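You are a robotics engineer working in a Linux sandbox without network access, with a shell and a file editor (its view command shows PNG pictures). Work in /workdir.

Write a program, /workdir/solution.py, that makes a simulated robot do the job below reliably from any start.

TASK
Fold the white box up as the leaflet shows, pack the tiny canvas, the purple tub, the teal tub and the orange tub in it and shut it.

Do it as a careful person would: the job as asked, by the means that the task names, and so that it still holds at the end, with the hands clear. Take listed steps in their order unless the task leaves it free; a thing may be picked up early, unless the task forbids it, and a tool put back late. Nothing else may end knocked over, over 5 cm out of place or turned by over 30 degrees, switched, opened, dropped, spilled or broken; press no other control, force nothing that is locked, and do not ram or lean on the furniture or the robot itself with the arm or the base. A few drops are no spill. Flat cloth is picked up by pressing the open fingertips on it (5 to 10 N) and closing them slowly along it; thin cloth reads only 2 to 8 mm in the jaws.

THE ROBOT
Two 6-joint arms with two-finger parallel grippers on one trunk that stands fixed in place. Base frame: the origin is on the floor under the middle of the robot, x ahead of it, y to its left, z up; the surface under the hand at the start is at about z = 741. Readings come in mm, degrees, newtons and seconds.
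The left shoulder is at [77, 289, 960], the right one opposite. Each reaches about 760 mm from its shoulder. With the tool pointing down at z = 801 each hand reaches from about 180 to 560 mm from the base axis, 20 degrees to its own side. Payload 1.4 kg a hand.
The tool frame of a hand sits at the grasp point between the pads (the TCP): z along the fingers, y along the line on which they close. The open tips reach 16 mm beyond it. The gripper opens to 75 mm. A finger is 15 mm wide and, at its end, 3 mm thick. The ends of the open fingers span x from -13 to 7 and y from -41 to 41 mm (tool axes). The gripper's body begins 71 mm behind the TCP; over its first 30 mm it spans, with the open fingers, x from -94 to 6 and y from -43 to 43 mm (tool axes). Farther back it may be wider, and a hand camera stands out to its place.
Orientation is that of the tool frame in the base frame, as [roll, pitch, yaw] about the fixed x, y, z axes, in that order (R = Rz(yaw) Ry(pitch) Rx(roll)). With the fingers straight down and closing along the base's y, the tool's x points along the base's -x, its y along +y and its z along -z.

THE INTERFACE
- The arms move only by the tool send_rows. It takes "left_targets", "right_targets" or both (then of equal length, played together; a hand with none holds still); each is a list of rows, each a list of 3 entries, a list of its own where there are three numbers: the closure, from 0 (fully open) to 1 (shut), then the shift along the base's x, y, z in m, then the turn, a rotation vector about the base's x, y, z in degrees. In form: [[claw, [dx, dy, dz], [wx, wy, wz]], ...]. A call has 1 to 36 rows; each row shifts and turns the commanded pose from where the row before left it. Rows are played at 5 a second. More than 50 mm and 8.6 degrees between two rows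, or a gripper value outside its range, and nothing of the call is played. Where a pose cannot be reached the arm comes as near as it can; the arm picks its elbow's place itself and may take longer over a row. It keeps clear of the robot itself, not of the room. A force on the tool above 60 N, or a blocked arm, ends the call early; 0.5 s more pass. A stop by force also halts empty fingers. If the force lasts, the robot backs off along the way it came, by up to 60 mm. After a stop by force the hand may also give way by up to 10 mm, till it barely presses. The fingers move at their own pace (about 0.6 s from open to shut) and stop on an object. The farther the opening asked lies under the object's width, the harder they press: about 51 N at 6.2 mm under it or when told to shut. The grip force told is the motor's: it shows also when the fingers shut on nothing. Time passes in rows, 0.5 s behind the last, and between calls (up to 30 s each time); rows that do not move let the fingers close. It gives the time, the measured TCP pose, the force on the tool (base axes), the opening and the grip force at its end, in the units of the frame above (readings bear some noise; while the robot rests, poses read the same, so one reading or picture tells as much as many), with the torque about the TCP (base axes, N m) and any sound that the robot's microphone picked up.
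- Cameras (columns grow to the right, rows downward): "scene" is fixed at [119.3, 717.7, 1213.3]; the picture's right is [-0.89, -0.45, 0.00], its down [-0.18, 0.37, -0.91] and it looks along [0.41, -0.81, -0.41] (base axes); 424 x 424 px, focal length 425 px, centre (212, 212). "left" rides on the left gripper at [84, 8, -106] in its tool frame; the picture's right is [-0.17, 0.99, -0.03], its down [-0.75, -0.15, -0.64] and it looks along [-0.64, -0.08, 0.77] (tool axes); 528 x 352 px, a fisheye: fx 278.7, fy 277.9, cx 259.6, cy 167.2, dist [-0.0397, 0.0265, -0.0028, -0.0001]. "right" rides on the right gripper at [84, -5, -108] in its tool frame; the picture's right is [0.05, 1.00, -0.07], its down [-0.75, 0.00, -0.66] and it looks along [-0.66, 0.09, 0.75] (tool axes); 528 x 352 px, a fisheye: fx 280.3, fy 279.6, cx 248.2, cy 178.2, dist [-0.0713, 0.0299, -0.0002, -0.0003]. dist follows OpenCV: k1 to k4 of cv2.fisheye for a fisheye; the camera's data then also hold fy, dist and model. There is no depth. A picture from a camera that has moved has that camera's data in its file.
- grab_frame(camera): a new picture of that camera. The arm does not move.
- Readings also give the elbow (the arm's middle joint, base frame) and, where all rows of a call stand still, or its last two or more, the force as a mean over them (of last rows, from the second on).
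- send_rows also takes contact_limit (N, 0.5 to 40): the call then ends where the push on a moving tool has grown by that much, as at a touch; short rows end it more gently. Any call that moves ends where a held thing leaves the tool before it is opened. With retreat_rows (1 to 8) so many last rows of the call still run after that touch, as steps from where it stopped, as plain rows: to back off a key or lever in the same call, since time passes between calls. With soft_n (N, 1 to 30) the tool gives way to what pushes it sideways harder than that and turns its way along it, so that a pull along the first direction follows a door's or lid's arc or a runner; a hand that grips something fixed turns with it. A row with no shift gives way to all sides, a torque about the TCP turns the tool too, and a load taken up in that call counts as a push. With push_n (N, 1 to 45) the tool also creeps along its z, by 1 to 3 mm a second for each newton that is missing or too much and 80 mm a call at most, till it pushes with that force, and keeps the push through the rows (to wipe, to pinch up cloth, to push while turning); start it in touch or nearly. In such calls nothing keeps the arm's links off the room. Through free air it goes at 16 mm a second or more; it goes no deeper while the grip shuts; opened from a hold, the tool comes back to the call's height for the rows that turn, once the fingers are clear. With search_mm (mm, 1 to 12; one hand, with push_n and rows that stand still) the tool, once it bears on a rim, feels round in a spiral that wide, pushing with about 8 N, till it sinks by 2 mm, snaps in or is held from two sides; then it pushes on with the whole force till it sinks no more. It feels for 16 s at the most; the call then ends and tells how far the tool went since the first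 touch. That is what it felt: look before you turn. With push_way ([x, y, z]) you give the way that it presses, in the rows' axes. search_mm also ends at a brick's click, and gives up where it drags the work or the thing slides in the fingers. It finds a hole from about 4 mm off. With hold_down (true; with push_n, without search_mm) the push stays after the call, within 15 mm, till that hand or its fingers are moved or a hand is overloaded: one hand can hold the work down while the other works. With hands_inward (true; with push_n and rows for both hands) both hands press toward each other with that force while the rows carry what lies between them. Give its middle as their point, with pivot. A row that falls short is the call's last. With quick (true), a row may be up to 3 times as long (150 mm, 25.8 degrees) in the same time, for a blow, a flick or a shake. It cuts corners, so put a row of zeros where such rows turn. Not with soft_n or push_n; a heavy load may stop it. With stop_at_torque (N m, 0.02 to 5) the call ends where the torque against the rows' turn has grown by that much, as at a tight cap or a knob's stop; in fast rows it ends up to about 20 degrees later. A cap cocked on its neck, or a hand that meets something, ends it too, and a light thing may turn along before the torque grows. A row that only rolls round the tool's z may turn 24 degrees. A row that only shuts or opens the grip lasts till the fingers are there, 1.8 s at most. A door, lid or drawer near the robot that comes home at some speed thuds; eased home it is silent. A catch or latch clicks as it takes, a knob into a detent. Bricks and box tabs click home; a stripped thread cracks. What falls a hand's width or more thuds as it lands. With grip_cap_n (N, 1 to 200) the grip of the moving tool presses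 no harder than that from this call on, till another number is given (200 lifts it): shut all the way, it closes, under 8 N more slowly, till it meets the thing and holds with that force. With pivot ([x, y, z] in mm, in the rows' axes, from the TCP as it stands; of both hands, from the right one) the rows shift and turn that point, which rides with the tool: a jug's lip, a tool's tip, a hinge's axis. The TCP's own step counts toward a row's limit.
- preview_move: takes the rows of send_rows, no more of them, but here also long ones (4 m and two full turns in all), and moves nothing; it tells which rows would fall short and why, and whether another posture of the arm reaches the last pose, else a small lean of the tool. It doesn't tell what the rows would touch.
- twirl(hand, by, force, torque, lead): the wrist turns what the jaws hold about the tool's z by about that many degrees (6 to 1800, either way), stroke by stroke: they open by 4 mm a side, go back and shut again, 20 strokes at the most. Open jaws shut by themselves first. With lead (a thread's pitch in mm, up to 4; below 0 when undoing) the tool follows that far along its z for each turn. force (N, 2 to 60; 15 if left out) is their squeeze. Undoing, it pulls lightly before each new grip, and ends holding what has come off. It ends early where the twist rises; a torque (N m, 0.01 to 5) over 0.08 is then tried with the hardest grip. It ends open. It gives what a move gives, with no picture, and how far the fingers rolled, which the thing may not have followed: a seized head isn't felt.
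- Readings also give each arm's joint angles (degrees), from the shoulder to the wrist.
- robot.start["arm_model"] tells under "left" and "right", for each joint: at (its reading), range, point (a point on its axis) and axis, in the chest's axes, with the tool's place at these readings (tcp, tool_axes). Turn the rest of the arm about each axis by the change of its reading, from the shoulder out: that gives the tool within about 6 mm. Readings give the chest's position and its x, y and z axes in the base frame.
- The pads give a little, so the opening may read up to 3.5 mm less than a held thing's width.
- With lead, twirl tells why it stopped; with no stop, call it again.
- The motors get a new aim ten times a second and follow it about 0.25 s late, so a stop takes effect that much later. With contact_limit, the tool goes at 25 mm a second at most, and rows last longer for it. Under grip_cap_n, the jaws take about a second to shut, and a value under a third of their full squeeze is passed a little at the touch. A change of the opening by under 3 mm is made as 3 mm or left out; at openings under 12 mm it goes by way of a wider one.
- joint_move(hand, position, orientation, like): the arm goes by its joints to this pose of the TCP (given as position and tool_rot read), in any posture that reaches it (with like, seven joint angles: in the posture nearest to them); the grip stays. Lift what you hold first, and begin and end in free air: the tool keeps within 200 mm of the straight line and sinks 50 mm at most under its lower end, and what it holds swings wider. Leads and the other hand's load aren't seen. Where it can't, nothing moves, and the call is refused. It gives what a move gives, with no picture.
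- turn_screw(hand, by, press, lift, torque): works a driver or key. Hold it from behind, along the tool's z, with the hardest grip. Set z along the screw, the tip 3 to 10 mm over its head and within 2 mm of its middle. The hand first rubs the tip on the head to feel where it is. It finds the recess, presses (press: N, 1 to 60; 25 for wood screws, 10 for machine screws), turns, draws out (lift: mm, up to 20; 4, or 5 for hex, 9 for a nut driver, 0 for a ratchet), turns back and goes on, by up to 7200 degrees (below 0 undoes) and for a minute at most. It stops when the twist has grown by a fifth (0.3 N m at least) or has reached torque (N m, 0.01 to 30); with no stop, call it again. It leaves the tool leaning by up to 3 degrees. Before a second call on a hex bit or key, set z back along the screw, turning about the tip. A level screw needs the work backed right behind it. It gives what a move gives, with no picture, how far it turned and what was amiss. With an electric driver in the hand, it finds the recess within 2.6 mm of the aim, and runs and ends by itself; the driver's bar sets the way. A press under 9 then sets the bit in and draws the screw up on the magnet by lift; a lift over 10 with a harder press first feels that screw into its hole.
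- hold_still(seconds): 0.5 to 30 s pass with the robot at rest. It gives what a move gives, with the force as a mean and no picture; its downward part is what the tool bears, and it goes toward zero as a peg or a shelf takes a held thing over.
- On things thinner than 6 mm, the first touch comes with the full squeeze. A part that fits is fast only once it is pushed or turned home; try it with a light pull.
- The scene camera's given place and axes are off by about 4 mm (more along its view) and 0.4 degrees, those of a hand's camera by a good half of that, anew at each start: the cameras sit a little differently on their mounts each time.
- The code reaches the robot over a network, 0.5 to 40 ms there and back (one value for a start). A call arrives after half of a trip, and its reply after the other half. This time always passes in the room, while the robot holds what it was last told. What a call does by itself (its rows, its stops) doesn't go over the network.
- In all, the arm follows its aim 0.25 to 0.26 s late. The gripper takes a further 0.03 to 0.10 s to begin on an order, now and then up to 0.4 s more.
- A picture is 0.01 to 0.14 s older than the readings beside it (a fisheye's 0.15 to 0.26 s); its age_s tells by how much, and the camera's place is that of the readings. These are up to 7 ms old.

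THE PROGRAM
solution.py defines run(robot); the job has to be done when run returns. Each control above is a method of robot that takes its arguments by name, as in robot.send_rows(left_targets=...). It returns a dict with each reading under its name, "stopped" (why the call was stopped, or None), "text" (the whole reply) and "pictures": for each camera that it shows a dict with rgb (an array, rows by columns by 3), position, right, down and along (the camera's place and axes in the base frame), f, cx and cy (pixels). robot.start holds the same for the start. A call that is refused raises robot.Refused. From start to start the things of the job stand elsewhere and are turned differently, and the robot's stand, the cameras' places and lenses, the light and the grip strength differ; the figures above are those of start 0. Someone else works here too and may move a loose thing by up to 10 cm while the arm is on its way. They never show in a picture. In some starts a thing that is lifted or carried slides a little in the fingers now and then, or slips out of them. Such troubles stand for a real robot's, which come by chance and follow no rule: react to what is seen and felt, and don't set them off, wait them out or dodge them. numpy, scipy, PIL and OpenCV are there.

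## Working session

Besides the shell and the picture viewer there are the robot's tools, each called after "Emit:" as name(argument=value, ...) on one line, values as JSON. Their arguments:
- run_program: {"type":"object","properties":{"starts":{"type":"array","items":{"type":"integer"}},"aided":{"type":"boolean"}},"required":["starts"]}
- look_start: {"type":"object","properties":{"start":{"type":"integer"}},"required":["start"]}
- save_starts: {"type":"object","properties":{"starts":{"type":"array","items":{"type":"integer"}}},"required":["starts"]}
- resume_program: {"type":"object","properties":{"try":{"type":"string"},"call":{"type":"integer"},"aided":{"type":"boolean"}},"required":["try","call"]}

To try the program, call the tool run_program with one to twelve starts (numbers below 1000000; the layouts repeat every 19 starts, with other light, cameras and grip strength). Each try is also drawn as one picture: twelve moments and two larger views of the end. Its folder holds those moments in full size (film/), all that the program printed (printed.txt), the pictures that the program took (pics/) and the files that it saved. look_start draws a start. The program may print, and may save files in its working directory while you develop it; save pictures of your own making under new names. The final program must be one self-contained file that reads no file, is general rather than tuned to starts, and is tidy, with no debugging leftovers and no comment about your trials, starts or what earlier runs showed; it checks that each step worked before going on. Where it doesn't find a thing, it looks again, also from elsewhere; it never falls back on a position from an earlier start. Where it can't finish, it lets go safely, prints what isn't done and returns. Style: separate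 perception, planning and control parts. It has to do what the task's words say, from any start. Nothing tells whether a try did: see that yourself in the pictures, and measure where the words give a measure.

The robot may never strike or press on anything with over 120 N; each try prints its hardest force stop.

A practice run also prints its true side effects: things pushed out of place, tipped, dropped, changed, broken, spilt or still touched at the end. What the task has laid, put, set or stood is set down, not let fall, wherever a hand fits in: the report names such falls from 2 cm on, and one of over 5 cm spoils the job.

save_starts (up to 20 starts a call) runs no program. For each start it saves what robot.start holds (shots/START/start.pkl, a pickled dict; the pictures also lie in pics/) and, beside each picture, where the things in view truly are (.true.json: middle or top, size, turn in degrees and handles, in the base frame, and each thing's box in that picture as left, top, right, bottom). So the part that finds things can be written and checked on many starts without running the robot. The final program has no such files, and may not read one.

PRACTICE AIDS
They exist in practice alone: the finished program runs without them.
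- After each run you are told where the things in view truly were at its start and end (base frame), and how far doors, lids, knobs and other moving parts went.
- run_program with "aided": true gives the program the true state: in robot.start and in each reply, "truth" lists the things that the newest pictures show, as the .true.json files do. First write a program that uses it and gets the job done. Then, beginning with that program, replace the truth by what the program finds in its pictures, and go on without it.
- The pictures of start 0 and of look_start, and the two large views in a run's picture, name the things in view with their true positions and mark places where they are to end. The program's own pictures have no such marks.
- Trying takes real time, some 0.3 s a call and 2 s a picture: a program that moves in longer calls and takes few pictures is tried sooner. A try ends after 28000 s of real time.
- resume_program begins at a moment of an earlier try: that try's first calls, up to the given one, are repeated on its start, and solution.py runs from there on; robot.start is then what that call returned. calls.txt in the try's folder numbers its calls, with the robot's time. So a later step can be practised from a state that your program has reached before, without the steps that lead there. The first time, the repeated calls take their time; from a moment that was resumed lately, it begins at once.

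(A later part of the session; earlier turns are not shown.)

```bash
cd /workdir/src && cat j_job.py
```

```text
# ========================================================================================= the job

TABLE_LEVEL = 741.0  # about; the cameras tell the true height
CAMERAS = (*HANDS, 'scene')


class Worker:
    """The moves and looks that all steps share."""

    def __init__(self, robot):
        self.robot, self.hands, self.world = robot, Hands(robot), World()
        self.arms, self.calibration, self.work = self.hands.arms, None, None

    def view(self, camera):
        return View(camera, self.robot.grab_frame(camera=camera)['pictures'][camera], self.hands)

    def space(self, hand, without=None, **options):
        return Space(self.hands, hand, self.world.obstacles(without), self.world.level, **options)

    def travel(self, hand, goal, rest=1, **options):
        way, room = self.space(hand, **options).way(self.hands.aim(hand), goal)
        if room < -6:
            raise Trouble(f'there is no free way for the {hand} hand')
        self.hands.move(hand, *way, step=45, rest=rest)
        self.hands.hang_free(hand)

    def rest(self, hand):
        goal = rest_pose(self.arms[hand], self.world.level)
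        if norm(goal.p - self.hands.aim(hand).p) > 20:
            self.travel(hand, goal, rest=0)

    def watch(self, hand, target, heading=None, distance=450):
        """Aims a hand's camera at a point, from that hand's own side unless a heading is given."""
        heading = -90 * self.arms[hand].side if heading is None else heading
        self.travel(hand, roomiest(self.space(hand).room, watch_poses(target, heading, distance), 15)[0])

    def survey(self, hand, expected=None, anew=False):
        """Measures the box, as `hand` will meet it. The panels in `expected` have been moved, to about these angles."""
        views, expected = [self.view(camera) for camera in (hand, OTHER[hand], 'scene')], expected or {}
        before, self.world.box = self.world.box, self.world.box.folded(expected)
        found = (not anew and follow_box(views, before, expected)) or search_box(views, self.world.box)
        if not found:
            raise Trouble('the box is not where it was')
        tips = self.hands.pose(hand).p
        slip = found.views[0].p + found.views[0].R @ views[0].R.T @ (tips - views[0].p) - tips
        self.world.box = found.box.moved(found.box.origin - slip * [1, 1, 0], found.box.yaw)
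        return self.world.box

    def hold_down(self, hand, x, y, lean=0.0, gap=0.0):
        """Sets the fingertips on the card and keeps them pressing."""
        box, arm = self.world.box, self.arms[hand]
        hover = tips_at(box.at(x, y, CARD + 6), box.tool(0, lean, -90 * arm.side), gap)
        self.travel(hand, hover)
        self.hands.settle(hand, hover, within=1.5)
        touching = shifted(self.hands.aim(hand), -Z * 6)
        self.hands.move(hand, touching, arm.pressing(touching, -Z * 17), step=5, rest=2)

    def lift_off(self, hand, height=30):
        pose = self.hands.pose(hand)._replace(gap=self.hands.aim(hand).gap)
        self.hands.move(hand, *(shifted(pose, Z * z) for z in (0, 4, 12, height)), grip_cap_n=200)
        self.hands.hang_free(hand)

    def look_from(self, hand, pose):
        """A view from a pose, which also serves the calibration; none if the hand can't get there."""
        space = self.space(hand)
        way, room = space.way(self.hands.aim(hand), pose) if space.room(pose) > 0 else (None, -1)
        if room < 0:
            return []
        with suppress(Trouble):  # a view from where the hand got to serves as well
            self.hands.move(hand, *way, step=45, rest=2)
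        self.hands.hang_free(hand)
        view = self.view(hand)
        self.calibration.add(view)
        return [view]

    def look_round(self):
        """Finds the blank, the table and the things, and learns the errors of the arms."""
        views, self.calibration = [self.view(camera) for camera in CAMERAS], Calibration(self.hands)
        self.calibration.blanks.append(find_blank(views, TABLE_LEVEL))
        for view in views:
            self.calibration.add(view)
        self.world.box = self.calibration.solve()
        for x, y, z, heading, lean in ((380, 110, 200, 0, 15), (340, 170, 170, -90, -10), (420, 150, 170, -130, -10),
                                       (400, 200, 110, -20, 35), (380, 330, 190, -20, 15)):
            for hand, arm in self.arms.items():
                views += self.look_from(hand, Pose(vec(x, y * arm.side, self.world.level + z), tool(heading * arm.side, lean), OPEN))
        for turn, (hand, arm) in product((-50, 40), self.arms.items()):
            middle = self.world.box.at(*MIDDLE)
            self.rest(OTHER[hand])
            poses = watch_poses(middle, arm.azimuth(middle) - turn * arm.side, 330)
            views += self.look_from(hand, roomiest(self.space(hand).room, poses, 15)[0])
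        views.append(self.view('scene'))
        self.calibration.add(views[-1])
        if self.calibration.rests_on(views) < 6 or not self.calibration.rests_on(views[-4:]):
            raise Trouble('the blank is not seen clearly')
        self.world.box = self.calibration.solve()
        for view in views:
            view.locate(self.hands)
        self.world.table = Table(views, self.world.box)
        self.work = work_place(self.world.table)
        for name in THINGS:
            place = find_thing(name, views, self.world.table, self.world.box)
            if place:
                self.world.things[name] = place

    def calibrate(self):
        """Refines the arms' errors in the postures that the folding takes."""
        box = self.world.box
        self.calibration.blanks.append(box)
        for hand, arm in self.arms.items():
            self.rest(OTHER[hand])
            for x, y, z, heading, lean, toward in ((0, 150, 70, 0, 35, -90), (40, 120, 85, -90, 35, 0), (-50, 140, 85, -90, 28, 180),
                                                   (0, 130, 50, -90, 0, 0), (-10, 70, 75, 0, 20, 90), (0, 30, 70, 60, 0, 0)):
                self.look_from(hand, Pose(box.at(x, MIDDLE[1] + y * arm.side, z), box.tool(heading * arm.side, lean, toward * arm.side), OPEN))
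        self.world.box = self.calibration.solve()


class Carrier(Worker):
    """The steps that move the things and the box about."""

    just_found = None

    def search(self, name):
        """Looks all over the table for a thing, from ever new places."""
        views = []
        for x, y in ((560, 130), (420, 300), (380, 40), (620, 330), (420, 480)):
            for hand, arm in self.arms.items():
                target = vec(x, y * arm.side, self.world.level)
                self.rest(OTHER[hand])
                self.watch(hand, target, arm.azimuth(target), 300)
                views.append(self.view(hand))
            views.append(self.view('scene'))
            place = find_thing(name, views, self.world.table, self.world.box)
            if place:
                self.world.things[name], self.just_found = place, name
                return
        raise Trouble(f'the {name} is nowhere to be seen')

    def spot(self, name, hand):
        """Where a hand's camera sees a thing, near the place that it is thought to have; or None."""
        was, view = self.world.things[name], self.view(hand)
        now, score = match_thing(name, [view], self.world.table, self.world.box, was.p)
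        sight = now.p + Z * SIZES[name][2] - view.p
        away, doubt = unit(sight * [1, 1, 0]), 5 * norm(sight[:2]) / abs(sight[2])  # a flat view tells distance poorly
        return now._replace(p=now.p - away * 0.7 * np.clip((now.p - was.p) @ away, -doubt, doubt)) if score > (0.5 if name == CANVAS else 0.3) else None

    def plan(self, name, goals, holds=HOLDS):
        spaces = {hand: self.space(hand, name, alone=True) for hand in HANDS}
        return plan_carry(spaces, name, self.world.things[name], goals, holds)

    def carry(self, plan):
        """Picks a thing up and sets it down. If it has gone or slips, finds it anew and leaves it at that."""
        _, name, hand, take, put, goal = plan
        hands, things, was = self.hands, self.world.things, self.world.things[name]
        self.rest(OTHER[hand])
        self.travel(hand, backed(take), rest=2, without=name)
        # The white canvas on the white card can't be told from one side; a search just before has seen it from many.
        now, self.just_found = self.spot(name, hand) or (was if name == self.just_found else None), None
        if now is None:
            return self.search(name)
        things[name], shift, turn = now, (now.p - was.p) * [1, 1, 0], wrap(now.yaw - was.yaw, 180) * (name == CANVAS)
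        if norm(shift) > 16 or abs(turn) > 12:
            return
        take = shifted(turned(take, was.p, Z * turn), shift)
        take = next(pose for pose in [take, *between(take, plan.take, 2)] if self.arms[hand].reaches(pose))
        for pose in (backed(take, 35), take):
            hands.approach(hand, pose)
        hands.grip(hand, 0, rest=5, grip_cap_n=18)
        if self.holds(hand):
            load = np.r_[(things[name].p + Z * 18 - take.p) @ take.R, SIZES[name][0] / 2 + 2]
            hands.move(hand, lifted(take)._replace(gap=0), step=12)
            try:
                self.travel(hand, shifted(put, Z * 16)._replace(gap=0), without=name, load=load)
            except Trouble:
                put, goal = take, things[name]
                self.travel(hand, shifted(put, Z * 16)._replace(gap=0), without=name, load=load)
        arrived = self.holds(hand)
        for z in (8, 0) if arrived else ():
            hands.approach(hand, shifted(put, Z * z)._replace(gap=0))
            arrived, things[name] = self.holds(hand), goal
        hands.grip(hand, min(hands.read(hand).gap + 14, OPEN), grip_cap_n=200)
        hands.move(hand, backed(hands.aim(hand), 70), step=25)
        hands.grip(hand, OPEN)
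        now = self.spot(name, hand)
        if now is None and not arrived:
            return self.search(name)
        things[name] = now or goal

    def holds(self, hand):
        return self.hands.read(hand).gap > 12

    def is_parked(self, name, parking):
        place = self.world.things[name]
        obstacles = np.vstack([self.world.obstacles(name), self.work.folded(OPEN_TRAY).points()[::2]])
        spaces = {hand: Space(self.hands, hand, obstacles[obstacles[:, 2] > self.world.level + 8], self.world.level, alone=True) for hand in HANDS}
        return parking.allows(name, place) and plan_carry(spaces, name, place, [self.slot(name, self.work)], HOLDS[:3])

    def slot(self, name, box):
        return Place(box.at(*SLOTS[name], CARD), box.yaw)

    def make_room(self):
        """Brings the things out of the box's way and into easy reach."""
        for name in THINGS:
            if name not in self.world.things:
                self.search(name)
        parking = Parking(self.world, self.work, list(self.arms.values()))
        for _ in range(12):
            waiting = [name for name in THINGS if not self.is_parked(name, parking)]
            if not waiting:
                return
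            plans = [self.plan(name, parking.places(name)) for name in waiting]
            if not any(plans):
                plans = [self.plan(name, parking.places(name, relay=True)) for name in waiting]
            if not any(plans):
                break
            self.carry(min(filter(None, plans), key=lambda plan: plan.cost))
        raise Trouble(f'the {waiting[0]} could not be moved')

    def draw_toward(self, goal):
        """Takes the box by a side wall and draws it toward a place."""
        hands, spaces = self.hands, {hand: self.space(hand, alone=True) for hand in HANDS}
        (hand, wall, take, draw, leave, drawn), _ = roomiest(
            lambda way: min(map(spaces[way.hand].freedom, [backed(way.take[0]), *way.take, *way.draw, way.leave, backed(way.leave)])),
            drawings(self.world.box, goal), 12)
        self.rest(OTHER[hand])
        self.travel(hand, backed(take[0], 35))
        hands.approach(hand, take[0])
        extra = hands.aim(hand).p - take[0].p
        hands.move(hand, *(shifted(pose, extra) for pose in take), step=8, rest=2, grip_cap_n=200)
        hands.move(hand, *draw, step=15, rest=1)
        hands.settle(hand, draw[-1], within=2)
        hands.move(hand, leave, step=8, rest=1)
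        hands.move(hand, backed(leave, 35))
        hands.grip(hand, OPEN)
        self.world.box = drawn
        self.watch(OTHER[hand], drawn.origin)
        self.survey(hand, {} if drawn.is_locked() else {wall: drawn.angles[wall]})

    def misplacement(self):
        box = self.world.box
        return norm(box.origin - self.work.origin) + 2.5 * abs(wrap(box.yaw - self.work.yaw))

    def draw_box(self, within=24):
        """Draws the box to its work place."""
        for attempt in range(6):
            if self.misplacement() < within + 4 * attempt:
                return
            self.draw_toward(self.work)
        raise Trouble('the box could not be drawn to its work place')

    def take_stock(self):
        """Looks the box over from both sides, and draws it back if the work has shifted it."""
        for _ in range(2):
            for hand in HANDS:
                self.watch(hand, self.world.box.at(*MIDDLE))
            self.survey('left')
            if self.misplacement() < 22:
                return
            self.draw_box(16)

    def is_packed(self, name):
        x, y, _ = self.world.box.local(foot_outline(name, self.world.things[name])).T
        return abs(x).max() < 77 and -75 < y.min() and y.max() < 64

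    def check_contents(self):
        """Looks into the box from above, and finds anew any tub that isn't there."""
        box = self.world.box
        self.rest('right')
        self.travel('left', Pose(box.at(0, 60, 150), box.tool(-90, -10), OPEN), rest=2)
        places = {name: self.spot(name, 'left') for name in LID_TINTS}
        for name, place in places.items():
            if place is None:
                self.search(name)

    def pack(self):
        self.take_stock()
        for _ in range(12):
            if all(map(self.is_packed, THINGS)):
                self.check_contents()
            name = next((name for name in THINGS if not self.is_packed(name)), None)
            if name is None:
                return
            plan = (self.plan(name, [self.slot(name, self.world.box)])
                    or self.plan(name, Parking(self.world, self.world.box, list(self.arms.values())).places(name)))
            if plan is None:
                break
            self.carry(plan)
        raise Trouble(f'the {name} could not be put into the box')


class Folder(Carrier):
    """The steps that fold the card."""

    def opening(self, name):
        angles = self.world.box.angles
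        return angles[name] + (angles['inner'] if name == 'top' else 0)

    def land(self, astride, flat, tilt=0.0):
        hand = astride.stance.hand
        self.hands.approach(hand, shifted(astride.landing(flat, 0, tilt), Z * 6))
        self.hands.move(hand, shifted(self.hands.aim(hand), -Z * 7), astride.landing(flat, PIN_FORCE, tilt), step=5, rest=1)
< truncated lines 304-350 >
... self.survey(hand, {moving: springs_back_to(reached - 8)})
        raise Trouble(f'the {name} does not stay folded')

    def press_side(self, name):
        """Presses a side wall so far over that it comes to rest upright; any farther, and its ears are bent back."""
        hands, arm, side = self.hands, self.arms['left'], PANELS[name].outward[0]
        for goal in (152, 157, 161, 165):
            box = self.world.box
            if box.angles[name] >= 85:
                return

            def pushing(angle, force):
                return arm.pressing(side_pose(box, name, angle), box.R @ vec(-side * sin(angle), 0, cos(angle)) * 3 - Z * force)

            outside = shifted(side_pose(box, name, 50), box.R[:, 0] * side * 12)
            self.travel('left', arm.raised(outside, 35))
            hands.approach('left', outside)
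            hands.move('left', *(pushing(angle, 0) for angle in np.linspace(65, goal, 10)), rest=1)
            force = 0.0
            while force < 30 and (missing := goal - side_angle(box, hands.pose('left')) + max(force - 12, 0) / 3) > 1:
                force += np.clip(missing / 3, 1.5, 4)
                hands.move('left', pushing(goal, force), rest=1)
            hands.grip('left', 0, rest=8)
            hands.move('left', *(side_pose(box, name, angle) for angle in np.linspace(goal, 65, 11)), step=8)
            hands.rise('left', 45)
            hands.grip('left', OPEN)
            self.survey('left', {name: 88, name.replace('side', 'front ear'): -10, name.replace('side', 'back ear'): -10})
        if self.world.box.angles[name] < 82:
            raise Trouble(f'the {name} does not stay upright')

    def stance(self, names, hands):
        spaces = {(name, hand): self.space(hand, name, alone=True) for name, hand in product(names, hands)}
        return max(stances(names, hands), key=lambda stance: ease(spaces[stance[:2]], self.world, stance))

    def bare_edge(self, name):
        """Shifts the box if the table's edge lies just beyond that of a flat panel on its near side."""
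        for _ in range(3):
            box = self.world.box
            width = ledge(self.world.table, box, name)
            if box.angles[name] >= FLAT or snag(width) < 0:
                return
            x = min(box.origin[0] - width + vec(-12, 24), key=lambda x: abs(x - self.work.origin[0]))
            self.draw_toward(box.moved((x, *self.work.origin[1:]), self.work.yaw))

    def fold_first_side(self):
        """Folds up whichever side wall is easiest to get at where the blank lies, as a handle."""
        box = self.world.box
        stance = self.stance([name for name in SIDES if box.angles[name] > FLAT] or SIDES, HANDS)
        self.rest(stance.hand)
        self.watch(OTHER[stance.hand], box.hinge(stance.name)[0])
        self.crease(stance, 145, 7 + Astride(self.space(stance.hand, stance.name), box, stance, 19).most_lean() / 3)

    def fold_sides(self):
        self.bare_edge('near side')
        for name in reversed(SIDES):
            if self.opening(name) < 60:
                self.watch('right', self.world.box.origin)
                self.crease(self.stance([name], ['left']), 145, 60)
        self.take_stock()
        self.hold_down('right', 0, -165, 25)
        for name in SIDES:
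            self.press_side(name)
        self.lift_off('right')

    def fold_ear(self, name, hand, goal, enough):
        """Takes an ear by its upper edge and swings it far in, so that it comes to rest square to its wall."""
        hands, arm, wall = self.hands, self.arms[hand], PANELS[name].parent
        for more in (0, 5, 9, 9, None):
            box = self.world.box
            start = box.angles[name]
            if start >= enough:
                return
            if more is None:
                raise Trouble(f'the {name} does not stay folded in')
            angles = [angle for angle in np.linspace(start, goal + more, 30) if arm.reaches(ear_pose(arm, box, name, 0, {name: angle}, angle), 2)]
            angles = list(dropwhile(lambda angle: not arm.reaches(ear_pose(arm, box, name, 0, {}, angle), 3), angles))
            if not angles:
                raise Trouble(f'the {name} is out of reach')
            around = ear_pose(arm, box, name, 50, {}, angles[0])
            self.travel(hand, arm.raised(around, 30))
            hands.approach(hand, around)
            hands.grip(hand, 0, rest=3, grip_cap_n=200)
            held = 0.2 < hands.read(hand).gap < 6
            if held:
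                hands.move(hand, *(ear_pose(arm, box, name, 0, {name: angle, wall: 89}, angle) for angle in angles[::-2][::-1]), rest=8)
                hands.move(hand, *(ear_pose(arm, box, name, 0, {name: angle, wall: 89}) for angle in np.linspace(angles[-1], 97, 5)))
            hands.grip(hand, 30)
            hands.rise(hand, 35)
            hands.grip(hand, OPEN)
            self.survey(hand, {wall: 86, name: 87 if held else start})

    def fold_back_ears(self):
        self.take_stock()
        self.hold_down('left', 0, 140, gap=70)
        for name in ('far back ear', 'near back ear'):
            self.fold_ear(name, 'right', 165, 85)
        self.lift_off('left')

    def fold_front_ears(self):
        self.take_stock()
        self.hold_down('right', 0, -165, 25)
        self.crease(stances(['top'], ['left'])[0], 46, 9)
        for name in ('far front ear', 'near front ear'):
            self.fold_ear(name, 'left', 158, 80)
        self.lift_off('right')

    def push_along(self, hand, x, stations, bias, other=None):
        """Leads a fingertip through stations over the front wall (left hand) or the back wall (right hand).

        `bias` is what has to be added to the soft arm's aim; it is kept up to date.
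        """
        box, arm = self.world.box, self.arms[hand]
        for station in stations:
            goal, tip = at_station(box, arm.side, x, station)
            aim = arm.pressing(shifted(goal, bias), box.R @ vec(0, *station[5:]), goal.p + goal.R @ tip + bias)
            self.hands.move_both({hand: [aim], **({OTHER[hand]: [other]} if other else {})}, step=10, rest=1)
            pose = self.hands.pose(hand)
            bias[:] = np.clip(bias + 0.6 * (goal.p - pose.p + (goal.R - pose.R) @ tip), -8, 8)
            if self.hands.force(hand)[2] > 25:
                raise Trouble('the card has jammed')

    def fold_front(self):
        """Pushes the front wall up, rolls its hem over the ears and presses the tabs into their slots."""
        hands, x = self.hands, -52
        self.take_stock()
        self.hold_down('right', -10, -38, 15)
        self.crease(stances(['top'], ['left'])[0], 46, 6)
        box = self.survey('left')
        y, z = beyond_wall(1, 0, self.opening('top'), 50)
        outside, under = (tips_at(box.at(x, y + ahead, max(z - 11, 5)), box.tool(0, 40, -90), 0) for ahead in (20, 0))
        self.travel('left', shifted(outside, Z * 8))
        hands.approach('left', outside)
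        hands.move('left', shifted(hands.aim('left'), under.p - outside.p), step=8)
        self.push_along('left', x, ROLLING, np.zeros(3))

        def pinch(height, lean, gap):
            return with_tip(box.at(x, 77.5, height), box.tool(0, lean, 180), gap)

        lean = next((lean for lean in (25, 22, 19) if self.arms['left'].reaches(pinch(28, lean, 13), 3)), 16)
        hands.move('left', pinch(30, 0, 13), pinch(28, lean, 13), step=8, rest=1)
        hands.clicks = 0
        hands.grip('left', 0, rest=5, grip_cap_n=7)
        for height in (10, 3, -3, -9, -15):
            if hands.clicks < 2 and hands.force('left')[2] < 40:
                hands.move('left', pinch(height, lean, 0), step=4, rest=2)
        hands.move('left', pinch(28, lean, 0), step=8)
        hands.grip('left', 40, grip_cap_n=200)
        hands.rise('left', 65)
        self.lift_off('right')
        if hands.clicks < 2:
            raise Trouble('the tabs of the front wall did not click home')
        self.world.box = box.folded(LOCKED)

    def fold_lid_flaps(self):
        self.take_stock()
        self.watch('left', self.world.box.at(0, -210, 0))
        self.crease(stances(['flap'], ['right'])[0], 117, 50)
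        self.take_stock()
        self.bare_edge('near wing')
        for name in WINGS:
            self.watch('left', self.world.box.at(0, -210, 0))
            self.crease(self.stance([name], ['right']), 165, 85)

    def raise_back(self):
        """Folds the back wall up by one of the lid's wings, with the left hand holding the tray."""
        self.take_stock()
        hands, box, (left, right) = self.hands, self.world.box, self.arms.values()
        holding = tips_at(box.at(-60, 77.4, 30), box.tool(0, 22, 180), 30)
        self.travel('left', shifted(holding, Z * 35))
        hands.approach('left', holding)
        hands.grip('left', 0, rest=2, grip_cap_n=30)
        holding = shifted(hands.aim('left'), -Z * 4)
        around = wing_pose(box, box.angles['back'], box.angles['lid'])._replace(gap=40)
        self.travel('right', backed(around, 55))
        hands.approach('right', around)
        hands.grip('right', 0, rest=3, grip_cap_n=200)
        for back, lid, force in RAISING:
            push, crease = box.R @ vec(0, sin(back), cos(back) - 0.3) * force, box.folded({'back': back}).on('back', (-83, -131.7, 0))
            hands.move_both({'left': [left.pressing(holding, -push * [1, 1, 0])], 'right': [right.pressing(wing_pose(box, back, lid), push, crease)]},
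                            step=10, turn=4, rest=10 * (back > 90))
        hands.grip('right', 40)
        hands.move('right', backed(hands.aim('right'), 55))
        hands.grip('right', OPEN)
        hands.grip('left', 30)
        hands.rise('left', 45)
        self.watch('left', box.origin)
        if self.survey('right', {'back': 33, 'lid': -2}).lid_slope() < 12:
            raise Trouble('the back wall does not stay raised')

    def reach_under_lid(self):
        box = self.world.box
        _, y, z = box.local(box.folded({'back': min(box.angles['back'], 35), 'lid': min(box.angles['lid'], 0)}).on('lid', (0, -284, 0)))
        outside, under = (tips_at(box.at(0, y + ahead, max(0.75 * z - 15, 6)), box.tool(0, 48, 90), 0) for ahead in (-35, 25))
        self.travel('right', outside)
        self.hands.move('right', under)

    def tuck_lid(self, bias):
        """The right hand swings the lid over, while the left one backs the box and then guides the flap in."""
        hands = self.hands

        def in_front(y, z):
            return with_tip(self.world.box.at(0, y, z), self.world.box.tool(-90, 52), 60)

        def at_flap(off=4, **angles):
            _, y, z = self.world.box.local(self.world.box.folded(angles).on('flap', (0, -308, 0)))
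            return in_front(y + off, z - 4)

        self.travel('left', in_front(110, 55))
        self.survey('left')
        hands.approach('left', in_front(84, 42))
        self.reach_under_lid()
        self.push_along('right', 0, SWINGING, bias)
        hands.move('left', in_front(125, 50), step=15)
        self.push_along('right', 0, TUCKING[:1], bias)
        box = self.survey('left', {'back': 89, 'lid': 58})
        if not 135 < box.lid_slope() < 160:
            raise Trouble('the lid has not followed the hand')
        hands.move('left', at_flap(25, flap=min(box.angles['flap'], 60)), at_flap(flap=85), step=10, rest=1)
        hands.approach('left', at_flap(flap=105))
        extra = hands.aim('left').p - at_flap(flap=105).p
        guiding = [at_flap(flap=105), in_front(63, 80), in_front(65, 67), in_front(70, 61), in_front(76, 60)]
        for station, guide in zip(TUCKING, guiding):
            self.push_along('right', 0, [station], bias, shifted(guide, extra))
        hands.move('left', in_front(110, 80))

    def shut(self):
        """Tucks the lid's flap in, unless it is in already, presses the lid down and sees that it stays."""
        self.take_stock()
        hands, bias = self.hands, np.zeros(3)
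        if self.world.box.lid_slope() < 163:
            self.tuck_lid(bias)
        else:
            self.travel('right', backed(at_station(self.world.box, -1, 0, TUCKING[-1])[0], 30))
        self.push_along('right', 0, CLOSING, bias)
        hands.move('right', hands.aim('right'), rest=25)
        hands.grip('right', OPEN)
        self.lift_off('right', 90)
        self.world.box = self.world.box.folded(dict.fromkeys(NAMES[1:], 90.0))
        for hand in HANDS:
            self.watch(hand, self.world.box.origin, distance=380)
        self.world.box = self.world.box.folded({'back': 45, 'lid': 35})  # as far as it may have sprung open
        box = self.survey('left', {'back': 89, 'lid': 91})
        if box.lid_slope() < 176 or box.angles['back'] < 84:
            raise Trouble('the lid does not stay shut')


class Job(Folder):
    """The steps in their order, each tried again after a mishap."""

    TRIES = 4

    def steps(self):
        return [self.look_round, self.make_room, self.fold_first_side, self.draw_box, self.calibrate, self.fold_sides, self.fold_back_ears,
                self.fold_front_ears, self.fold_front, self.fold_lid_flaps, self.raise_back, self.pack, self.shut]

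    def let_go(self):
        """Ends all pressing and holding, and backs the hands off the work."""
        hands = self.hands
        for hand, arm in self.arms.items():
            pose = hands.pose(hand)._replace(gap=hands.aim(hand).gap)
            with suppress(Trouble):
                hands.move(hand, pose, step=8)
            with suppress(Trouble):
                hands.grip(hand, min(hands.read(hand).gap + 25, OPEN), grip_cap_n=200)
                if pose.p[2] < TABLE_LEVEL + 130:
                    out = backed(hands.aim(hand), 60)
                    hands.move(hand, out if arm.reaches(out) else arm.raised(hands.aim(hand), 60), step=12)
                hands.hang_free(hand)

    def recover(self, attempt):
        """Lets go and looks the box over, from other places at each attempt."""
        self.let_go()
        if self.work:
            for hand, arm in self.arms.items():
                self.watch(hand, self.world.box.at(*MIDDLE), (20 * attempt - 110) * arm.side)
            self.survey('left', anew=True)

    def attempt(self, step):
        """Whether a step could be done."""
        for attempt in range(self.TRIES):
            try:
                if attempt:
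                    self.recover(attempt)
                step()
                return True
            except Trouble as trouble:
                print(f'{title(step)}: {trouble}')
        return False


def title(step):
    return step.__name__.replace('_', ' ')


def run(robot):
    job = Job(robot)
    steps = job.steps()
    while steps and job.attempt(steps[0]):
        del steps[0]
    if steps:
        job.let_go()
        print('Not done:', ', '.join(map(title, steps)))
    else:
        print('The box is folded, packed and shut.')
```

```bash
cd /workdir/src && cat i_folds.py && cat c_box.py | sed -n 1,110p
```

```text
# ================================================================================ planning: folding

PIN_FORCE = 20.0
EASED = 13.0  # the pin's force on the way back, when the arm's lag adds to it
EDGE_FORCE = 12.0  # of the jaws on a panel's cut edge: less than the pin's friction
# A panel that one hand folds alone, that hand, which way it faces along the crease, where on the crease,
# and how far it slants along the crease, for reach.
Stance = namedtuple('Stance', 'name hand facing along slant')
ALONG = {'far side': (0, 45, -45), 'near side': (0, 45, -45), 'top': (-35,), 'far wing': (16,), 'near wing': (-16,), 'flap': (0,)}


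class Astride:
    """One fingertip pins the card down, `inset` behind a crease, while the other finger takes the panel up and over."""

    def __init__(self, space, box, stance, inset):
        self.space, self.inset, self.stance, self.width = space, inset, stance, WIDTHS[stance.name]
        crease, axis = box.hinge(stance.name)
        self.outward = unit(np.cross(Z, axis))
        self.pin = vec(*(crease + axis * stance.along - self.outward * (inset + FINGER_END))[:2], box.origin[2] + CARD)

    def pose(self, lean, gap, force=0.0, share=0.0, squeeze=0.0, back=0.0):
        """The hand rolled about its pinning tip; `share` of its force bears on the other tip."""
        azimuth, across = atan2(self.outward[1], self.outward[0]), self.outward * cos(lean) + Z * sin(lean)
        R = tool(azimuth + self.stance.facing, lean, azimuth) @ rot_y(-self.stance.slant)
        corner = R @ vec(min(self.stance.slant, 6.5), 0, TIP_REACH)
        pose = Pose(self.pin + across * (FINGER_END + gap / 2 - back) - corner, R, gap - squeeze)
        return self.space.arm.pressing(pose, -Z * force, self.pin + across * gap * share) if force else pose

    def landing(self, flat, force=0.0, tilt=0.0):
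        """Both fingertips down, well to either side of a panel that lies flat: as they close, the hand levels itself."""
        return self.pose(tilt, self.width + self.inset + 16, force, 0.5, back=7) if flat else self.pose(0, OPEN, force)

    def catching(self, tilt):
        return self.pose(tilt, self.width + self.inset, PIN_FORCE, 0.5, squeeze=8)

    def leaving(self, gap):
        return [self.pose(3, gap, EASED), self.pose(3, gap, 1), shifted(self.pose(3, gap), Z * 11)]

    def polar(self, angle, radius):
        """The distance and elevation, from the pin, of a point on the panel's outer face."""
        out = self.inset + FINGER_END + radius * cos(angle) + CARD / 2 * sin(angle)
        up = radius * sin(angle) - CARD / 2 * (1 + cos(angle))
        return np.hypot(out, up), atan2(up, out)

    def pry(self, top):
        """The ways up and back down for a panel that lies flat, held by its cut edge alone."""
        gap = self.width + self.inset
        return ([self.pose(lean, gap - self.inset * (1 - cos(lean)), PIN_FORCE, squeeze=8) for lean in np.linspace(0, top, 7)],
                [self.pose(top, gap + 8, EASED), self.pose(top * 0.6, gap + 10, EASED), *self.leaving(gap + 10)])

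    def most_lean(self, gaps=(30, OPEN)):
        def is_free(lean, gap):
            pose, pressing = self.pose(lean, gap), self.pose(lean, gap, PIN_FORCE)
            return min(self.space.freedom(pose), self.space.freedom(pressing)) > 20 and self.space.clearance(pose) > 0

        return next((lean for lean in range(56, 28, -4) if all(is_free(lean, gap) for gap in gaps)), 28)

    def stroke(self, start, goal, force):
        """The ways over and back for a panel that stands open, and the angle that it gets to."""
        most_lean = self.most_lean()
        height = self.polar(start, self.width)[0] * sin(self.polar(start, self.width)[1])
        over, reached, lean, gap = [], start, 0.0, 70.0
        for angle in np.arange(start, min(goal, 150), 6.0):
            distance, elevation = self.polar(angle, self.width)
            depth = min(height - np.clip((angle - max(start, 50)) / 3.5, 0, np.clip(height - 10, 0, 9)), distance)
            roll = elevation - np.degrees(np.arcsin(depth / distance))
            if (roll > most_lean and angle < most_lean + 50) or angle > 90 + min(roll, most_lean):
                break  # the edge would stick on the pad, or has left it
            reached, lean = angle, min(roll, most_lean)
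            gap = distance * cos(elevation - lean) - FINGER_END
            over.append(self.pose(lean, gap, PIN_FORCE, squeeze=np.clip((60 + lean - angle) / 4, 0, 5)))
        if 84 + lean < reached < goal:  # the panel lies along the finger, whose tip now pushes it on
            radius = (self.inset + FINGER_END) * sin(max(lean, 8))
            for angle in np.linspace(reached, goal, 5)[1:]:
                distance, lean = self.polar(angle, radius)
                reached, gap = angle, distance - FINGER_END
                over.append(self.pose(lean, gap, force, (angle - 90) / 230))
        back = np.linspace((max(lean, 30), min(gap + 4, OPEN)), (20, OPEN), 6)
        return over, [self.pose(*step, EASED) for step in back] + self.leaving(OPEN), reached


def stances(names, hands):
    return [Stance(name, hand, 90 * (PANELS[name].outward[0] or 1) * (1 if hand == 'right' else -1), along, slant)
            for name, hand, slant in product(names, hands, (0, 12, 24)) for along in ALONG[name]]


def ease(space, world, stance):
    """How well a stance suits: it leaves room, lets the hand roll far and is plain."""
    prying, stroking = (Astride(space, world.box, stance, inset) for inset in (0, 19))
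    poses = [shifted(prying.landing(True, 0, -4), Z * 10), prying.pose(40, 60), prying.pose(40, 60, PIN_FORCE), *prying.leaving(62),
             shifted(stroking.landing(False), Z * 70)]
    room = min(world.table.inside(prying.pin) - 10, *map(space.fit, poses))
    if world.box.angles[stance.name] < FLAT:
        room = min(room, 5 - snag(ledge(world.table, world.box, stance.name, stance.along)) * 3)
    return 0.5 * min(room, 40) + 5 * min(room, 10) + 1.5 * min(stroking.most_lean(), 48) - 0.25 * stance.slant - 0.05 * abs(stance.along)


def springs_back_to(angle):
    return 0.58 * (angle - 12)


def side_pose(box, name, angle):
    """Shut fingertips on the outer face of a side wall."""
    side = PANELS[name].outward[0]
    point = box.at(side * (86 + 42 * cos(angle) + 4 * sin(angle)), 25, CARD / 2 + 42 * sin(angle) - cos(angle))
    return tips_at(point, box.tool(-90, 8, 0), 0)


def side_angle(box, pose):
    """How far a side wall is folded under shut fingertips."""
    x, _, z = box.local(tip_of(pose))
    return atan2(z - CARD, abs(x) + FINGER_END - 86)


def ear_pose(arm, box, name, gap, angles, least=0.0):
    """The fingers on either side of an ear's upper edge, turned as if it stood at `least` degrees or more."""
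    side, end = np.sign(PANELS[name].pivot[:2])
    box = box.folded(angles)
    R = box.tool(side * end * (max(box.angles[name], least) - 90))
    return arm.raised(Pose(box.on(name, (side * 136.8, end * 110, CARD / 2)), R, gap), 0)


def wing_pose(box, back, lid):
    """The fingers shut on the near wing, close to the lid's crease."""
    at = box.folded({'back': back, 'lid': lid}).on('near wing', (-105, -180, CARD / 2))
    return Pose(at, box.R @ rot_x(-back - lid) @ tool(90, 30), 0)


def beyond_wall(end, wall, panel, radius):
    """The y and z of a fingertip on the panel that follows the front wall (`end` 1) or the back wall (-1)."""
    slope, top = wall + panel, 4.6 * (end > 0)
    return vec(end * (79.7 + 52 * cos(wall) + top * cos(wall + 12) + radius * cos(slope) + 2 * sin(slope)),
               CARD / 2 + 52 * sin(wall) + top * sin(wall + 12) + radius * sin(slope) - cos(slope))


def at_station(box, end, x, station):
    """The pose of the hand at one of the stations below, and its leading fingertip in the tool's axes."""
    wall, panel, radius, lean, gap = station[:5]
    R, tip = box.tool(0, lean, -90 * end), vec(0, -end * (gap + FINGER_END) / 2, TIP_REACH)
    return Pose(box.at(x, *beyond_wall(end, wall, panel, radius)) - R @ tip, R, gap), tip


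# The angles of the back wall and the lid while a wing leads them, and the force on the crease between them.
RAISING = [(25, -12, 1.5), (50, -25, 3), (72, -38, 4.5), (92, -52, 6), (70, -30, 2.5), (45, -5, 0), (24, 16, -1.5), (33, 0, 0)]
# Stations of a fingertip that pushes a wall up and the panel beyond it over: their two angles, the tip's
# distance from the crease, the tool's lean, the fingers' gap, and the push along the box's y and z.
ROLLING = [(3, 55, 31, 40, 0, -2, 0.5), (25, 52, 33, 40, 0, -1.5, 0.3), (50, 52, 33, 35, 0, -1.7, 0),
           (72, 52, 33, 25, 30, -1.5, -0.8), (88, 52, 33, 15, 55, -1.3, -1.3), (90, 60, 33, 5, 55, -1.3, -2.5),
           (90, 68, 33, 0, 55, -1, -3), (90, 77, 33, 0, 55, -0.5, -3), (90, 88, 33, 0, 55, -0.3, -3.5),
           (90, 100, 33, 0, 50, 0, -3.5), (90, 112, 33, 0, 45, 0.3, -3.5), (90, 125, 33, 0, 36, 0.5, -4),
           (90, 140, 33, 0, 26, 0.5, -3)]
# A fingertip does not slide toward a crease: the lid is bent first, and then taken anew close to the back wall.
SWINGING = [(45, 8, 122, 48, 0, 0.4, 0.3), (60, 18, 124, 48, 0, 0.5, 0.1), (75, 30, 126, 48, 0, 0.6, -0.1),
            (88, 44, 128, 48, 0, 0.6, -0.5), (65, 30, 128, 48, 0, 0, 0), (40, 15, 125, 48, 0, 0, 0), (30, 5, 90, 48, 0, 0, 0),
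            (38, 10, 55, 48, 40, 0, 0), (60, 26, 53, 45, 56, 1, 0), (80, 40, 50, 45, 56, 1.3, -1), (90, 50, 47, 45, 54, 1.5, -2)]
# From here on the lower fingertip backs the back wall.
TUCKING = [(90, 58, 46, 45, 54, 1.2, -2), (90, 66, 46, 39, 53, 2, -2.5), (90, 73, 46, 33, 52, 2, -2.5),
           (90, 79, 46, 28, 51, 2, -3), (90, 84, 46, 24, 50, 2, -3)]
CLOSING = [(90, 88, 46, 21, 49, 1, -4), (90, 90, 46, 19, 48, 1, -5)]
# ======================================================================================= box model

CARD = 1.6
FLAT = 8.0  # a panel that stands open by less gives a finger no hold under it
Panel = namedtuple('Panel', 'parent pivot outward outline')


def cut_blank():
    """The panels of the flat blank. Origin: the floor's middle; +y: toward the front wall; +x: the far side."""
    def across(*half):
        return list(half) + [(-x, y) for x, y in reversed(half)]

    table = {
        'floor': (None, (0, 0), (0, 1), across((86, -79.7), (86, 79.7))),
        'front': ('floor', (0, 79.7), (0, 1), across((86, 79.7), (86, 131.7))),
        'top': ('front', (0, 131.7), (0, 1), across((83.4, 131.7), (83.4, 136.3))),
        'inner': ('top', (0, 136.3), (0, 1), across((83.4, 136.3), (81, 186), (66, 186), (64, 188), (31, 188), (29, 186))),
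        'back': ('floor', (0, -79.7), (0, -1), across((86, -131.7), (86, -79.7))),
        'lid': ('back', (0, -131.7), (0, -1), across((82.7, -283.8), (82.7, -131.7))),
        'flap': ('lid', (0, -283.8), (0, -1), across((67.2, -329), (78.8, -283.8))),
    }
    for name, s in (('far', 1), ('near', -1)):
        for part, parent, pivot, outward, outline in (
                ('side', 'floor', (86, 0), (1, 0), [(86, -77), (138, -77), (138, 77), (86, 77)]),
                ('front ear', name + ' side', (112, 77), (0, 1),
                 [(88.3, 77), (136.8, 77), (136.8, 117), (126.3, 136.2), (88.3, 136.2)]),
                ('back ear', name + ' side', (112, -77), (0, -1),
                 [(88.3, -132.6), (127, -132.6), (136.8, -114.3), (136.8, -77), (88.3, -77)]),
                ('wing', 'lid', (82.7, -208), (1, 0),
                 [(82.7, -279.8), (128, -262.3), (128, -185.5), (120, -168.5), (110, -152.7), (95, -139.2), (82.7, -135)])):
            table[f'{name} {part}'] = (parent, (s * pivot[0], pivot[1]), (s * outward[0], outward[1]),
                                       [(s * x, y) for x, y in outline[::s]])
    return {name: Panel(parent, vec(*pivot, CARD / 2), vec(*outward, 0), np.array([(x, y, CARD / 2) for x, y in outline]))
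            for name, (parent, pivot, outward, outline) in table.items()}


PANELS = cut_blank()


def sprinkle(outline, spacing=10.0):
    """Points on and inside a panel's outline."""
    rim = [a + (b - a) * t for a, b in zip(outline, np.roll(outline, -1, 0))
           for t in np.linspace(0, 1, int(norm(b - a) / spacing * 2) + 1, endpoint=False)]
    (x0, y0, z), (x1, y1, _) = outline.min(0), outline.max(0)
    contour = outline[:, :2].astype(np.float32)
    inside = [(x, y, z) for x in np.arange(x0, x1, spacing) for y in np.arange(y0, y1, spacing)
              if cv2.pointPolygonTest(contour, (float(x), float(y)), False) > 0]
    return np.array(rim + inside)


def rim_samples(spacing):
    """Points along all panels' edges: the panel's number, the place, the outward normal, the crease's number or -1."""
    rows = []
    for number, (name, panel) in enumerate(PANELS.items()):
        for a, b in zip(panel.outline, np.roll(panel.outline, -1, 0)):
            length, outward = norm(b - a), np.cross(unit(b - a), Z)
            creases = [k for k, (key, other) in enumerate(PANELS.items()) if k and name in (key, other.parent)
                       and abs((np.array([a, b]) - other.pivot) @ other.outward).max() < 0.5]
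            count = int(max(length - 3, 0) / spacing)
            rows += [(number, a + (b - a) * (1.5 + (k + 0.5) / count * (length - 3)) / length, outward, (creases + [-1])[0])
                     for k in range(count)]
    return [np.array(column) for column in zip(*rows)]


def carries(parent, name):
    """Whether a panel moves when `parent` is folded."""
    return name is not None and (name == parent or carries(parent, PANELS[name].parent))


NAMES = list(PANELS)
SIDES = ('far side', 'near side')
WINGS = ('near wing', 'far wing')
LOCKED = dict.fromkeys(('front', 'top', 'inner', 'far front ear', 'near front ear', *SIDES), 90.0)  # once the tabs are home
TRAVEL = {name: (-50 * ('ear' in name or name == 'lid'), {'back': 92, 'front': 92, 'inner': 160}.get(name, 112)) for name in NAMES[1:]}
WIDTHS = {'far side': 52.0, 'near side': 52.0, 'top': 54.3, 'far wing': 45.3, 'near wing': 45.3, 'flap': 45.2}
PANEL_POINTS = {name: sprinkle(panel.outline) for name, panel in PANELS.items()}
PANEL_HULLS = {name: ConvexHull(panel.outline[:, :2]).equations for name, panel in PANELS.items()}
CARRIES = np.array([[carries(parent, name) for name in NAMES] for parent in NAMES])
RIM_SPACING = 5.0
RIM_PANEL, RIM_PLACE, RIM_OUTWARD, RIM_CREASE = rim_samples(RIM_SPACING)


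class Box:
    """Where the box lies and how far each of its creases is folded (0 flat, 90 as in the shut box)."""

    def __init__(self, origin, yaw, angles=None):
        self.origin, self.yaw = vec(*origin), float(yaw)
        self.angles = {**dict.fromkeys(PANELS, 0.0), **(angles or {})}
        self.R = rot_z(self.yaw)
        self.frames = {'floor': (self.R, self.origin)}

    def folded(self, angles):
        return Box(self.origin, self.yaw, {**self.angles, **angles})

    def moved(self, origin, yaw):
        return Box(origin, yaw, self.angles)

    def is_locked(self):
        return self.angles['front'] > 85 and self.angles['top'] + self.angles['inner'] > 170

    def lid_slope(self):
        return self.angles['back'] + self.angles['lid']

    def free(self):
        """The panels that are not held fast; the narrow top counts as a part of the hem."""
        return [name for name in NAMES[1:] if name != 'top' and not (self.is_locked() and name in LOCKED)]

    def loose(self):
        """The free panels that don't lie on the table."""
        return [name for name in self.free() if max(self.angles[name], self.angles[PANELS[name].parent]) > FLAT / 2]
```

```bash
cd /workdir/dev && cat y.py && cat tr && cat rs && cat sheet.py && ls ../runs/072_start25 ../runs/072_start25/film
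```

```text
import zlib,base64
DRY=False; TRUTH=True; UNTIL=None; STATE=None; ONLY=None
def gauged(J):
    r=J.robot; b,tb=Box(*r.gauge[0]),Box(*r.gauge[1]); return Box(b.at(*tb.local(r.box.origin)),r.box.yaw+b.yaw-tb.yaw,r.box.angles)
def true_place(J,n):
    r=J.robot; b,tb=Box(*r.gauge[0]),Box(*r.gauge[1]); t=r.items[n]; return Place(b.at(*tb.local(vec(*t['centre'][:2],t['foot_top_z'][0]))),t['yaw']+b.yaw-tb.yaw)
def I(v): return ','.join(f'{x:.0f}' for x in np.ravel(v)).replace('-0','0')
_solve=Calibration.solve
def _s(C):
    b=_solve(C); r=C.hands.robot; r.gauge=((b.origin,b.yaw),(r.box.origin,r.box.yaw)); return b
Calibration.solve=_s
_survey=Worker.survey
def _sv(J,hand,expected=None,*a,**k):
    bad=''
    try: _survey(J,hand,expected,*a,**k)
    except Trouble as e:
        bad=' LOST'
        if not TRUTH: log('  lost',J.robot.k); raise
    b,t=J.world.box,gauged(J); r=J.robot; A=lambda b,n:b.angles[n]+(n=='inner')*b.angles['top']
    pickle.dump(dict(k=r.k,hand=hand,expected=expected,before=getattr(J,'before',None),true=(t.origin,t.yaw,t.angles)),r.g); r.g.flush(); J.before=(t.origin,t.yaw,t.angles)
    log(f"  s{r.k} {I(t.origin[:2])}/{t.yaw:.0f} e{I((b.origin-t.origin)[:2])}",*[f"{short(n)}={A(t,n):.0f}"+(f"({A(b,n)-A(t,n):+.0f})" if abs(A(b,n)-A(t,n))>2.5 else '') for n in NAMES if n!='top' and (n in (expected or ()) or abs(A(b,n)-A(t,n))>6)],bad,*['TILT']*(r.tilt>3))
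    if TRUTH: J.world.box=t.moved(b.origin,b.yaw) if norm(b.origin-t.origin)<4 and abs(b.yaw-t.yaw)<1.5 else t
    return J.world.box
Worker.survey=_sv
_sb=search_box
def search_box(*a): log('  SEARCHBOX'); return _sb(*a)
_se=Carrier.search
def _se2(J,n): log('  SEARCH',n); _se(J,n)
Carrier.search=_se2
_carry=Carrier.carry
def _c(J,P):
    n=P.name; was=J.world.things[n].p; _carry(J,P); t=true_place(J,n)
    log(f"  {n[:4]} {P.hand[0]}{np.degrees(np.arccos(-P.take.R[2,2])):.0f} {I(was[:2])}>{I(P.goal.p[:2])} c{P.cost:.0f} off {I(t.p-P.goal.p)} e{I((J.world.things[n].p-t.p)[:2])}",*[f"TILT{J.robot.items[n]['tilt']}"]*(J.robot.items[n]['tilt']>3))
Carrier.carry=_c
def save_state(J,name):
    W=J.world; r=J.robot; B=lambda b:b and (b.origin,b.yaw,b.angles)
    D=dict(step=name,n=r.n,errors={h:J.arms[h].errors for h in HANDS},scene=J.hands.scene_errors,sent={h:tuple(J.hands.sent[h]) for h in HANDS},box=B(W.box),work=B(J.work),table=W.table and W.table.__dict__,
           things={k:tuple(v) for k,v in W.things.items()},spy=dict(angles=r.angles,items=r.items,z=r.z,gauge=getattr(r,'gauge',None)),spybox=B(r.box))
    open(f'state_{name}.txt','w').write(f'{r.n} '+base64.b64encode(zlib.compress(pickle.dumps(D))).decode())
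def load_state(J,text):
    D=pickle.loads(zlib.decompress(base64.b64decode(text))); W=J.world; r=J.robot
    for h in HANDS: J.arms[h].errors=D['errors'][h]; J.hands.sent[h]=Pose(*D['sent'][h])
    J.hands.scene_errors=D['scene']; W.box=Box(*D['box']); J.work=Box(*D['work']); W.table=Table.__new__(Table); W.table.__dict__=D['table']; W.things={k:Place(*v) for k,v in D['things'].items()}
    r.__dict__.update(D['spy']); r.box=Box(*D['spybox']); r.n=D['n']; return D['step']
def print(*a,**k):
    if k: return builtins.print(*a,**k)
    e=sys.exc_info()[1]; log('  !!',*a,*[f'{f.name}:{f.lineno}' for f in traceback.extract_tb(e.__traceback__)[2:] if f.name[0]!='_'] if e else [])
def run(robot):
    _LOG.append(open('log.txt','w')); r=Spy(robot); r.g=open('surveys.bin','wb'); J=Job(r); r.J=J; t0=time.time(); steps=J.steps()
    if STATE: first=load_state(J,STATE); steps=steps[[s.__name__ for s in steps].index(first):]
    try:
        for s in steps:
            if ONLY and s.__name__ not in ONLY: continue
            save_state(J,s.__name__); log(f"{s.__name__} #{r.n} t{J.hands.reading['t']:.0f}")
            if not J.attempt(s): log('GAVE UP'); J.let_go(); break
            if s.__name__=='look_round': log('  work',I(J.work.origin),'box',I(J.world.box.origin),*[n for n in THINGS if n not in J.world.things])
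            if s.__name__==UNTIL: break
        log(f"END #{r.n} t{J.hands.reading['t']:.0f} real {time.time()-t0:.0f}")
    except Exception as e:
        log('ERR',f'#{r.n} k{r.k}',repr(e),*[f'{f.name}:{f.lineno}' for f in traceback.extract_tb(e.__traceback__)[1:]])
        if not DRY: [J.view(c) for c in CAMERAS]
_cr=Folder.crease
def _cr2(J,st,*a): log('  *',short(st.name),st.hand[0],st.along,st.slant,Astride(J.space(st.hand,st.name),J.world.box,st,25).most_lean()); _cr(J,st,*a)
Folder.crease=_cr2
_catch=Folder.catch
def _ca(J,A,tilt):
    if DRY: J.land(A,True,tilt); J.hands.move(A.stance.hand,A.catching(tilt)); return A.width+A.inset+3
    n=J.robot.n; g=_catch(J,A,tilt)
    if J.robot.n-n>7: log(f'  catch{J.robot.n-n}')
    return g
Folder.catch=_ca
_room=roomiest
def roomiest(rate,options,enough):
    b=_room(rate,options,enough)
    if isinstance(b[0],Drawing): w=b[0]; log('  draw',w.hand[0],short(w.wall),I(w.box.origin[:2]),'lean',I([np.degrees(np.arccos(-p.R[2,2])) for p in (w.take[0],w.draw[0],w.leave)]),f'room{b[1]:.0f}')
    return b
_travel=Worker.travel
def _t(J,hand,goal,rest=1,**k):
    try: _travel(J,hand,goal,rest,**k)
    except Trouble as e:
        if 'free way' in str(e):
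            S=J.space(hand,**k)
            for nm,p in (('from',J.hands.aim(hand)),('to',goal)):
                o=[]
                for z in (0,30,60,90):
                    q=shifted(p,Z*z); C=S.arm.capsules(q); o.append(I([S.arm.margin(*S.arm.nominal(q.p,q.R)),capsule_gap(C,S.other),body_gap(C),point_gap(C,S.obstacles)]))
                log('  ',nm,I(p.p),'joint,other,body,obst',*o)
        raise
Worker.travel=_t
_ps=side_angle
def side_angle(b,p):
    a=_ps(b,p) if not DRY else 180; log(f'  @{a:.0f}'); return a
TRACE=(); PICS=False; SHOW=()
_send=Hands.send
def _sd(H,poses,options):
    try: _send(H,poses,options)
    finally:
        r=H.robot; fr=[f for f in traceback.extract_stack() if 'solution' in f.filename and f.name not in('<module>','run','_sd','send','play','move','move_both','grip') and f.name[0]!='_']
        if getattr(r,'gauge',None) and not DRY:
          on=any(f.name in TRACE for f in fr) and fr[-1].name not in ('travel','settle')
          if on and PICS: [r.J.view(c) for c in (poses if PICS is True else PICS)]
          b=gauged(r.J)
          for h in poses:
            p=H.pose(h); t=[b.local(p.p+p.R@vec(0,s*(p.gap/2+1.5),16)) for s in (-1,1)]; F=lambda v:','.join(f'{x:.1f}' for x in v)
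            line=f"#{r.n} k{r.k} {fr[-1].name}:{fr[-1].lineno} {h[0]} {F(t[0])} {F(t[1]) if p.gap>3 else ''} g{p.gap:.1f}/{H.sent[h].gap:.0f} f{H.reading[h+'_grip_force']:.0f} F{I(H.force(h))}"+' click'*H.reading['text'].count('click')+' left'*('left the tool' in H.reading['text'])
            print(line,'q'+I(H.reading[h+'_joint angles']),file=open('trace.txt','a'))
            if on: log(line,*[f'{short(n)}={r.angles.get(n,0):.0f}' for n in SHOW])
Hands.send=_sd
#!/bin/bash
# tr RUN START FROM TO
awk -v a=$3 -v b=$4 '{n=substr($1,2)+0; if(n>=a&&n<=b){$2="";$NF="";print}}' ../runs/$(printf %03d $1)_start$2/trace.txt | sed -E 's/:[0-9]+ / /; s/\.[0-9]([, ])/\1/g; s/ +/ /g' | uniq
#!/bin/bash
# rs RUN START STEP "extra python"
f=$(ls -d ../runs/$(printf %03d $1)_start$2)/state_$3.txt; echo "STATE='$(cut -d' ' -f2 $f)'; $4" > /tmp/st.py; ./mk y.py /tmp/st.py; echo call $(cut -d' ' -f1 $f)
import sys,pickle,cv2,numpy as np,glob
def load(run):
    d=rundir(run)
    if glob.glob(d+'/shots.pkl'): return pickle.load(open(d+'/shots.pkl','rb'))
    f=open(d+'/shots.bin','rb'); S=[]
    while True:
        try: S.append(pickle.load(f))
        except Exception: return S
def rundir(run):
    run=str(run); r,_,st=run.partition(':')
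    if r=='last': r=max(int(s.split('/')[-1].split('_')[0]) for s in glob.glob('/workdir/runs/*'))
    return sorted(glob.glob(f'/workdir/runs/{int(r):03d}_start{st or "*"}'))[0]
def tile(ims,cols):
    H=max(i.shape[0] for i in ims);W=max(i.shape[1] for i in ims)
    rows=(len(ims)+cols-1)//cols; out=np.zeros((rows*H,cols*W,3),np.uint8)
    for k,i in enumerate(ims): out[k//cols*H:k//cols*H+i.shape[0],k%cols*W:k%cols*W+i.shape[1]]=i
    return out
if __name__=='__main__':
    S=load(sys.argv[1]); sel=eval(sys.argv[2]) if len(sys.argv)>2 and sys.argv[2]!='all' else range(len(S)); sc=float(sys.argv[3]) if len(sys.argv)>3 else 1
    ims=[]
    for k in [k for k in sel if k<len(S)]:
        s=S[k]; im=s['pic']['rgb'][:,:,::-1]
        if s['cam']!='scene': im=im[::-1,::-1]
        else: im=im[72:]
        im=(255*(im/255.)**0.8).astype(np.uint8)
        im=cv2.resize(im,None,fx=sc,fy=sc,interpolation=cv2.INTER_CUBIC if sc>1 else cv2.INTER_AREA)
        cv2.putText(im,f"{k} #{s['n']} {s['cam']} {s['tag']}",(4,14),0,0.5,(0,255,255),1); ims.append(im)
    cv2.imwrite('/workdir/v/s.png',tile(ims,min(len(ims),max(1,int(1600/(528*sc))))))
../runs/072_start25:
calls.txt
film
film.png
log.txt
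pics
printed.txt
shots.bin
solution.py
state_calibrate.txt
state_draw_box.txt
state_fold_back_ears.txt
state_fold_first_side.txt
state_fold_front.txt
state_fold_front_ears.txt
state_fold_lid_flaps.txt
state_fold_sides.txt
state_look_round.txt
state_make_room.txt
state_pack.txt
state_raise_back.txt
state_shut.txt
surveys.bin
trace.txt

../runs/072_start25/film:
00_0s.png
01_115s.png
02_260s.png
03_483s.png
04_605s.png
05_743s.png
06_867s.png
07_931s.png
08_1085s.png
09_1173s.png
10_1265s.png
11_1367s.png
```

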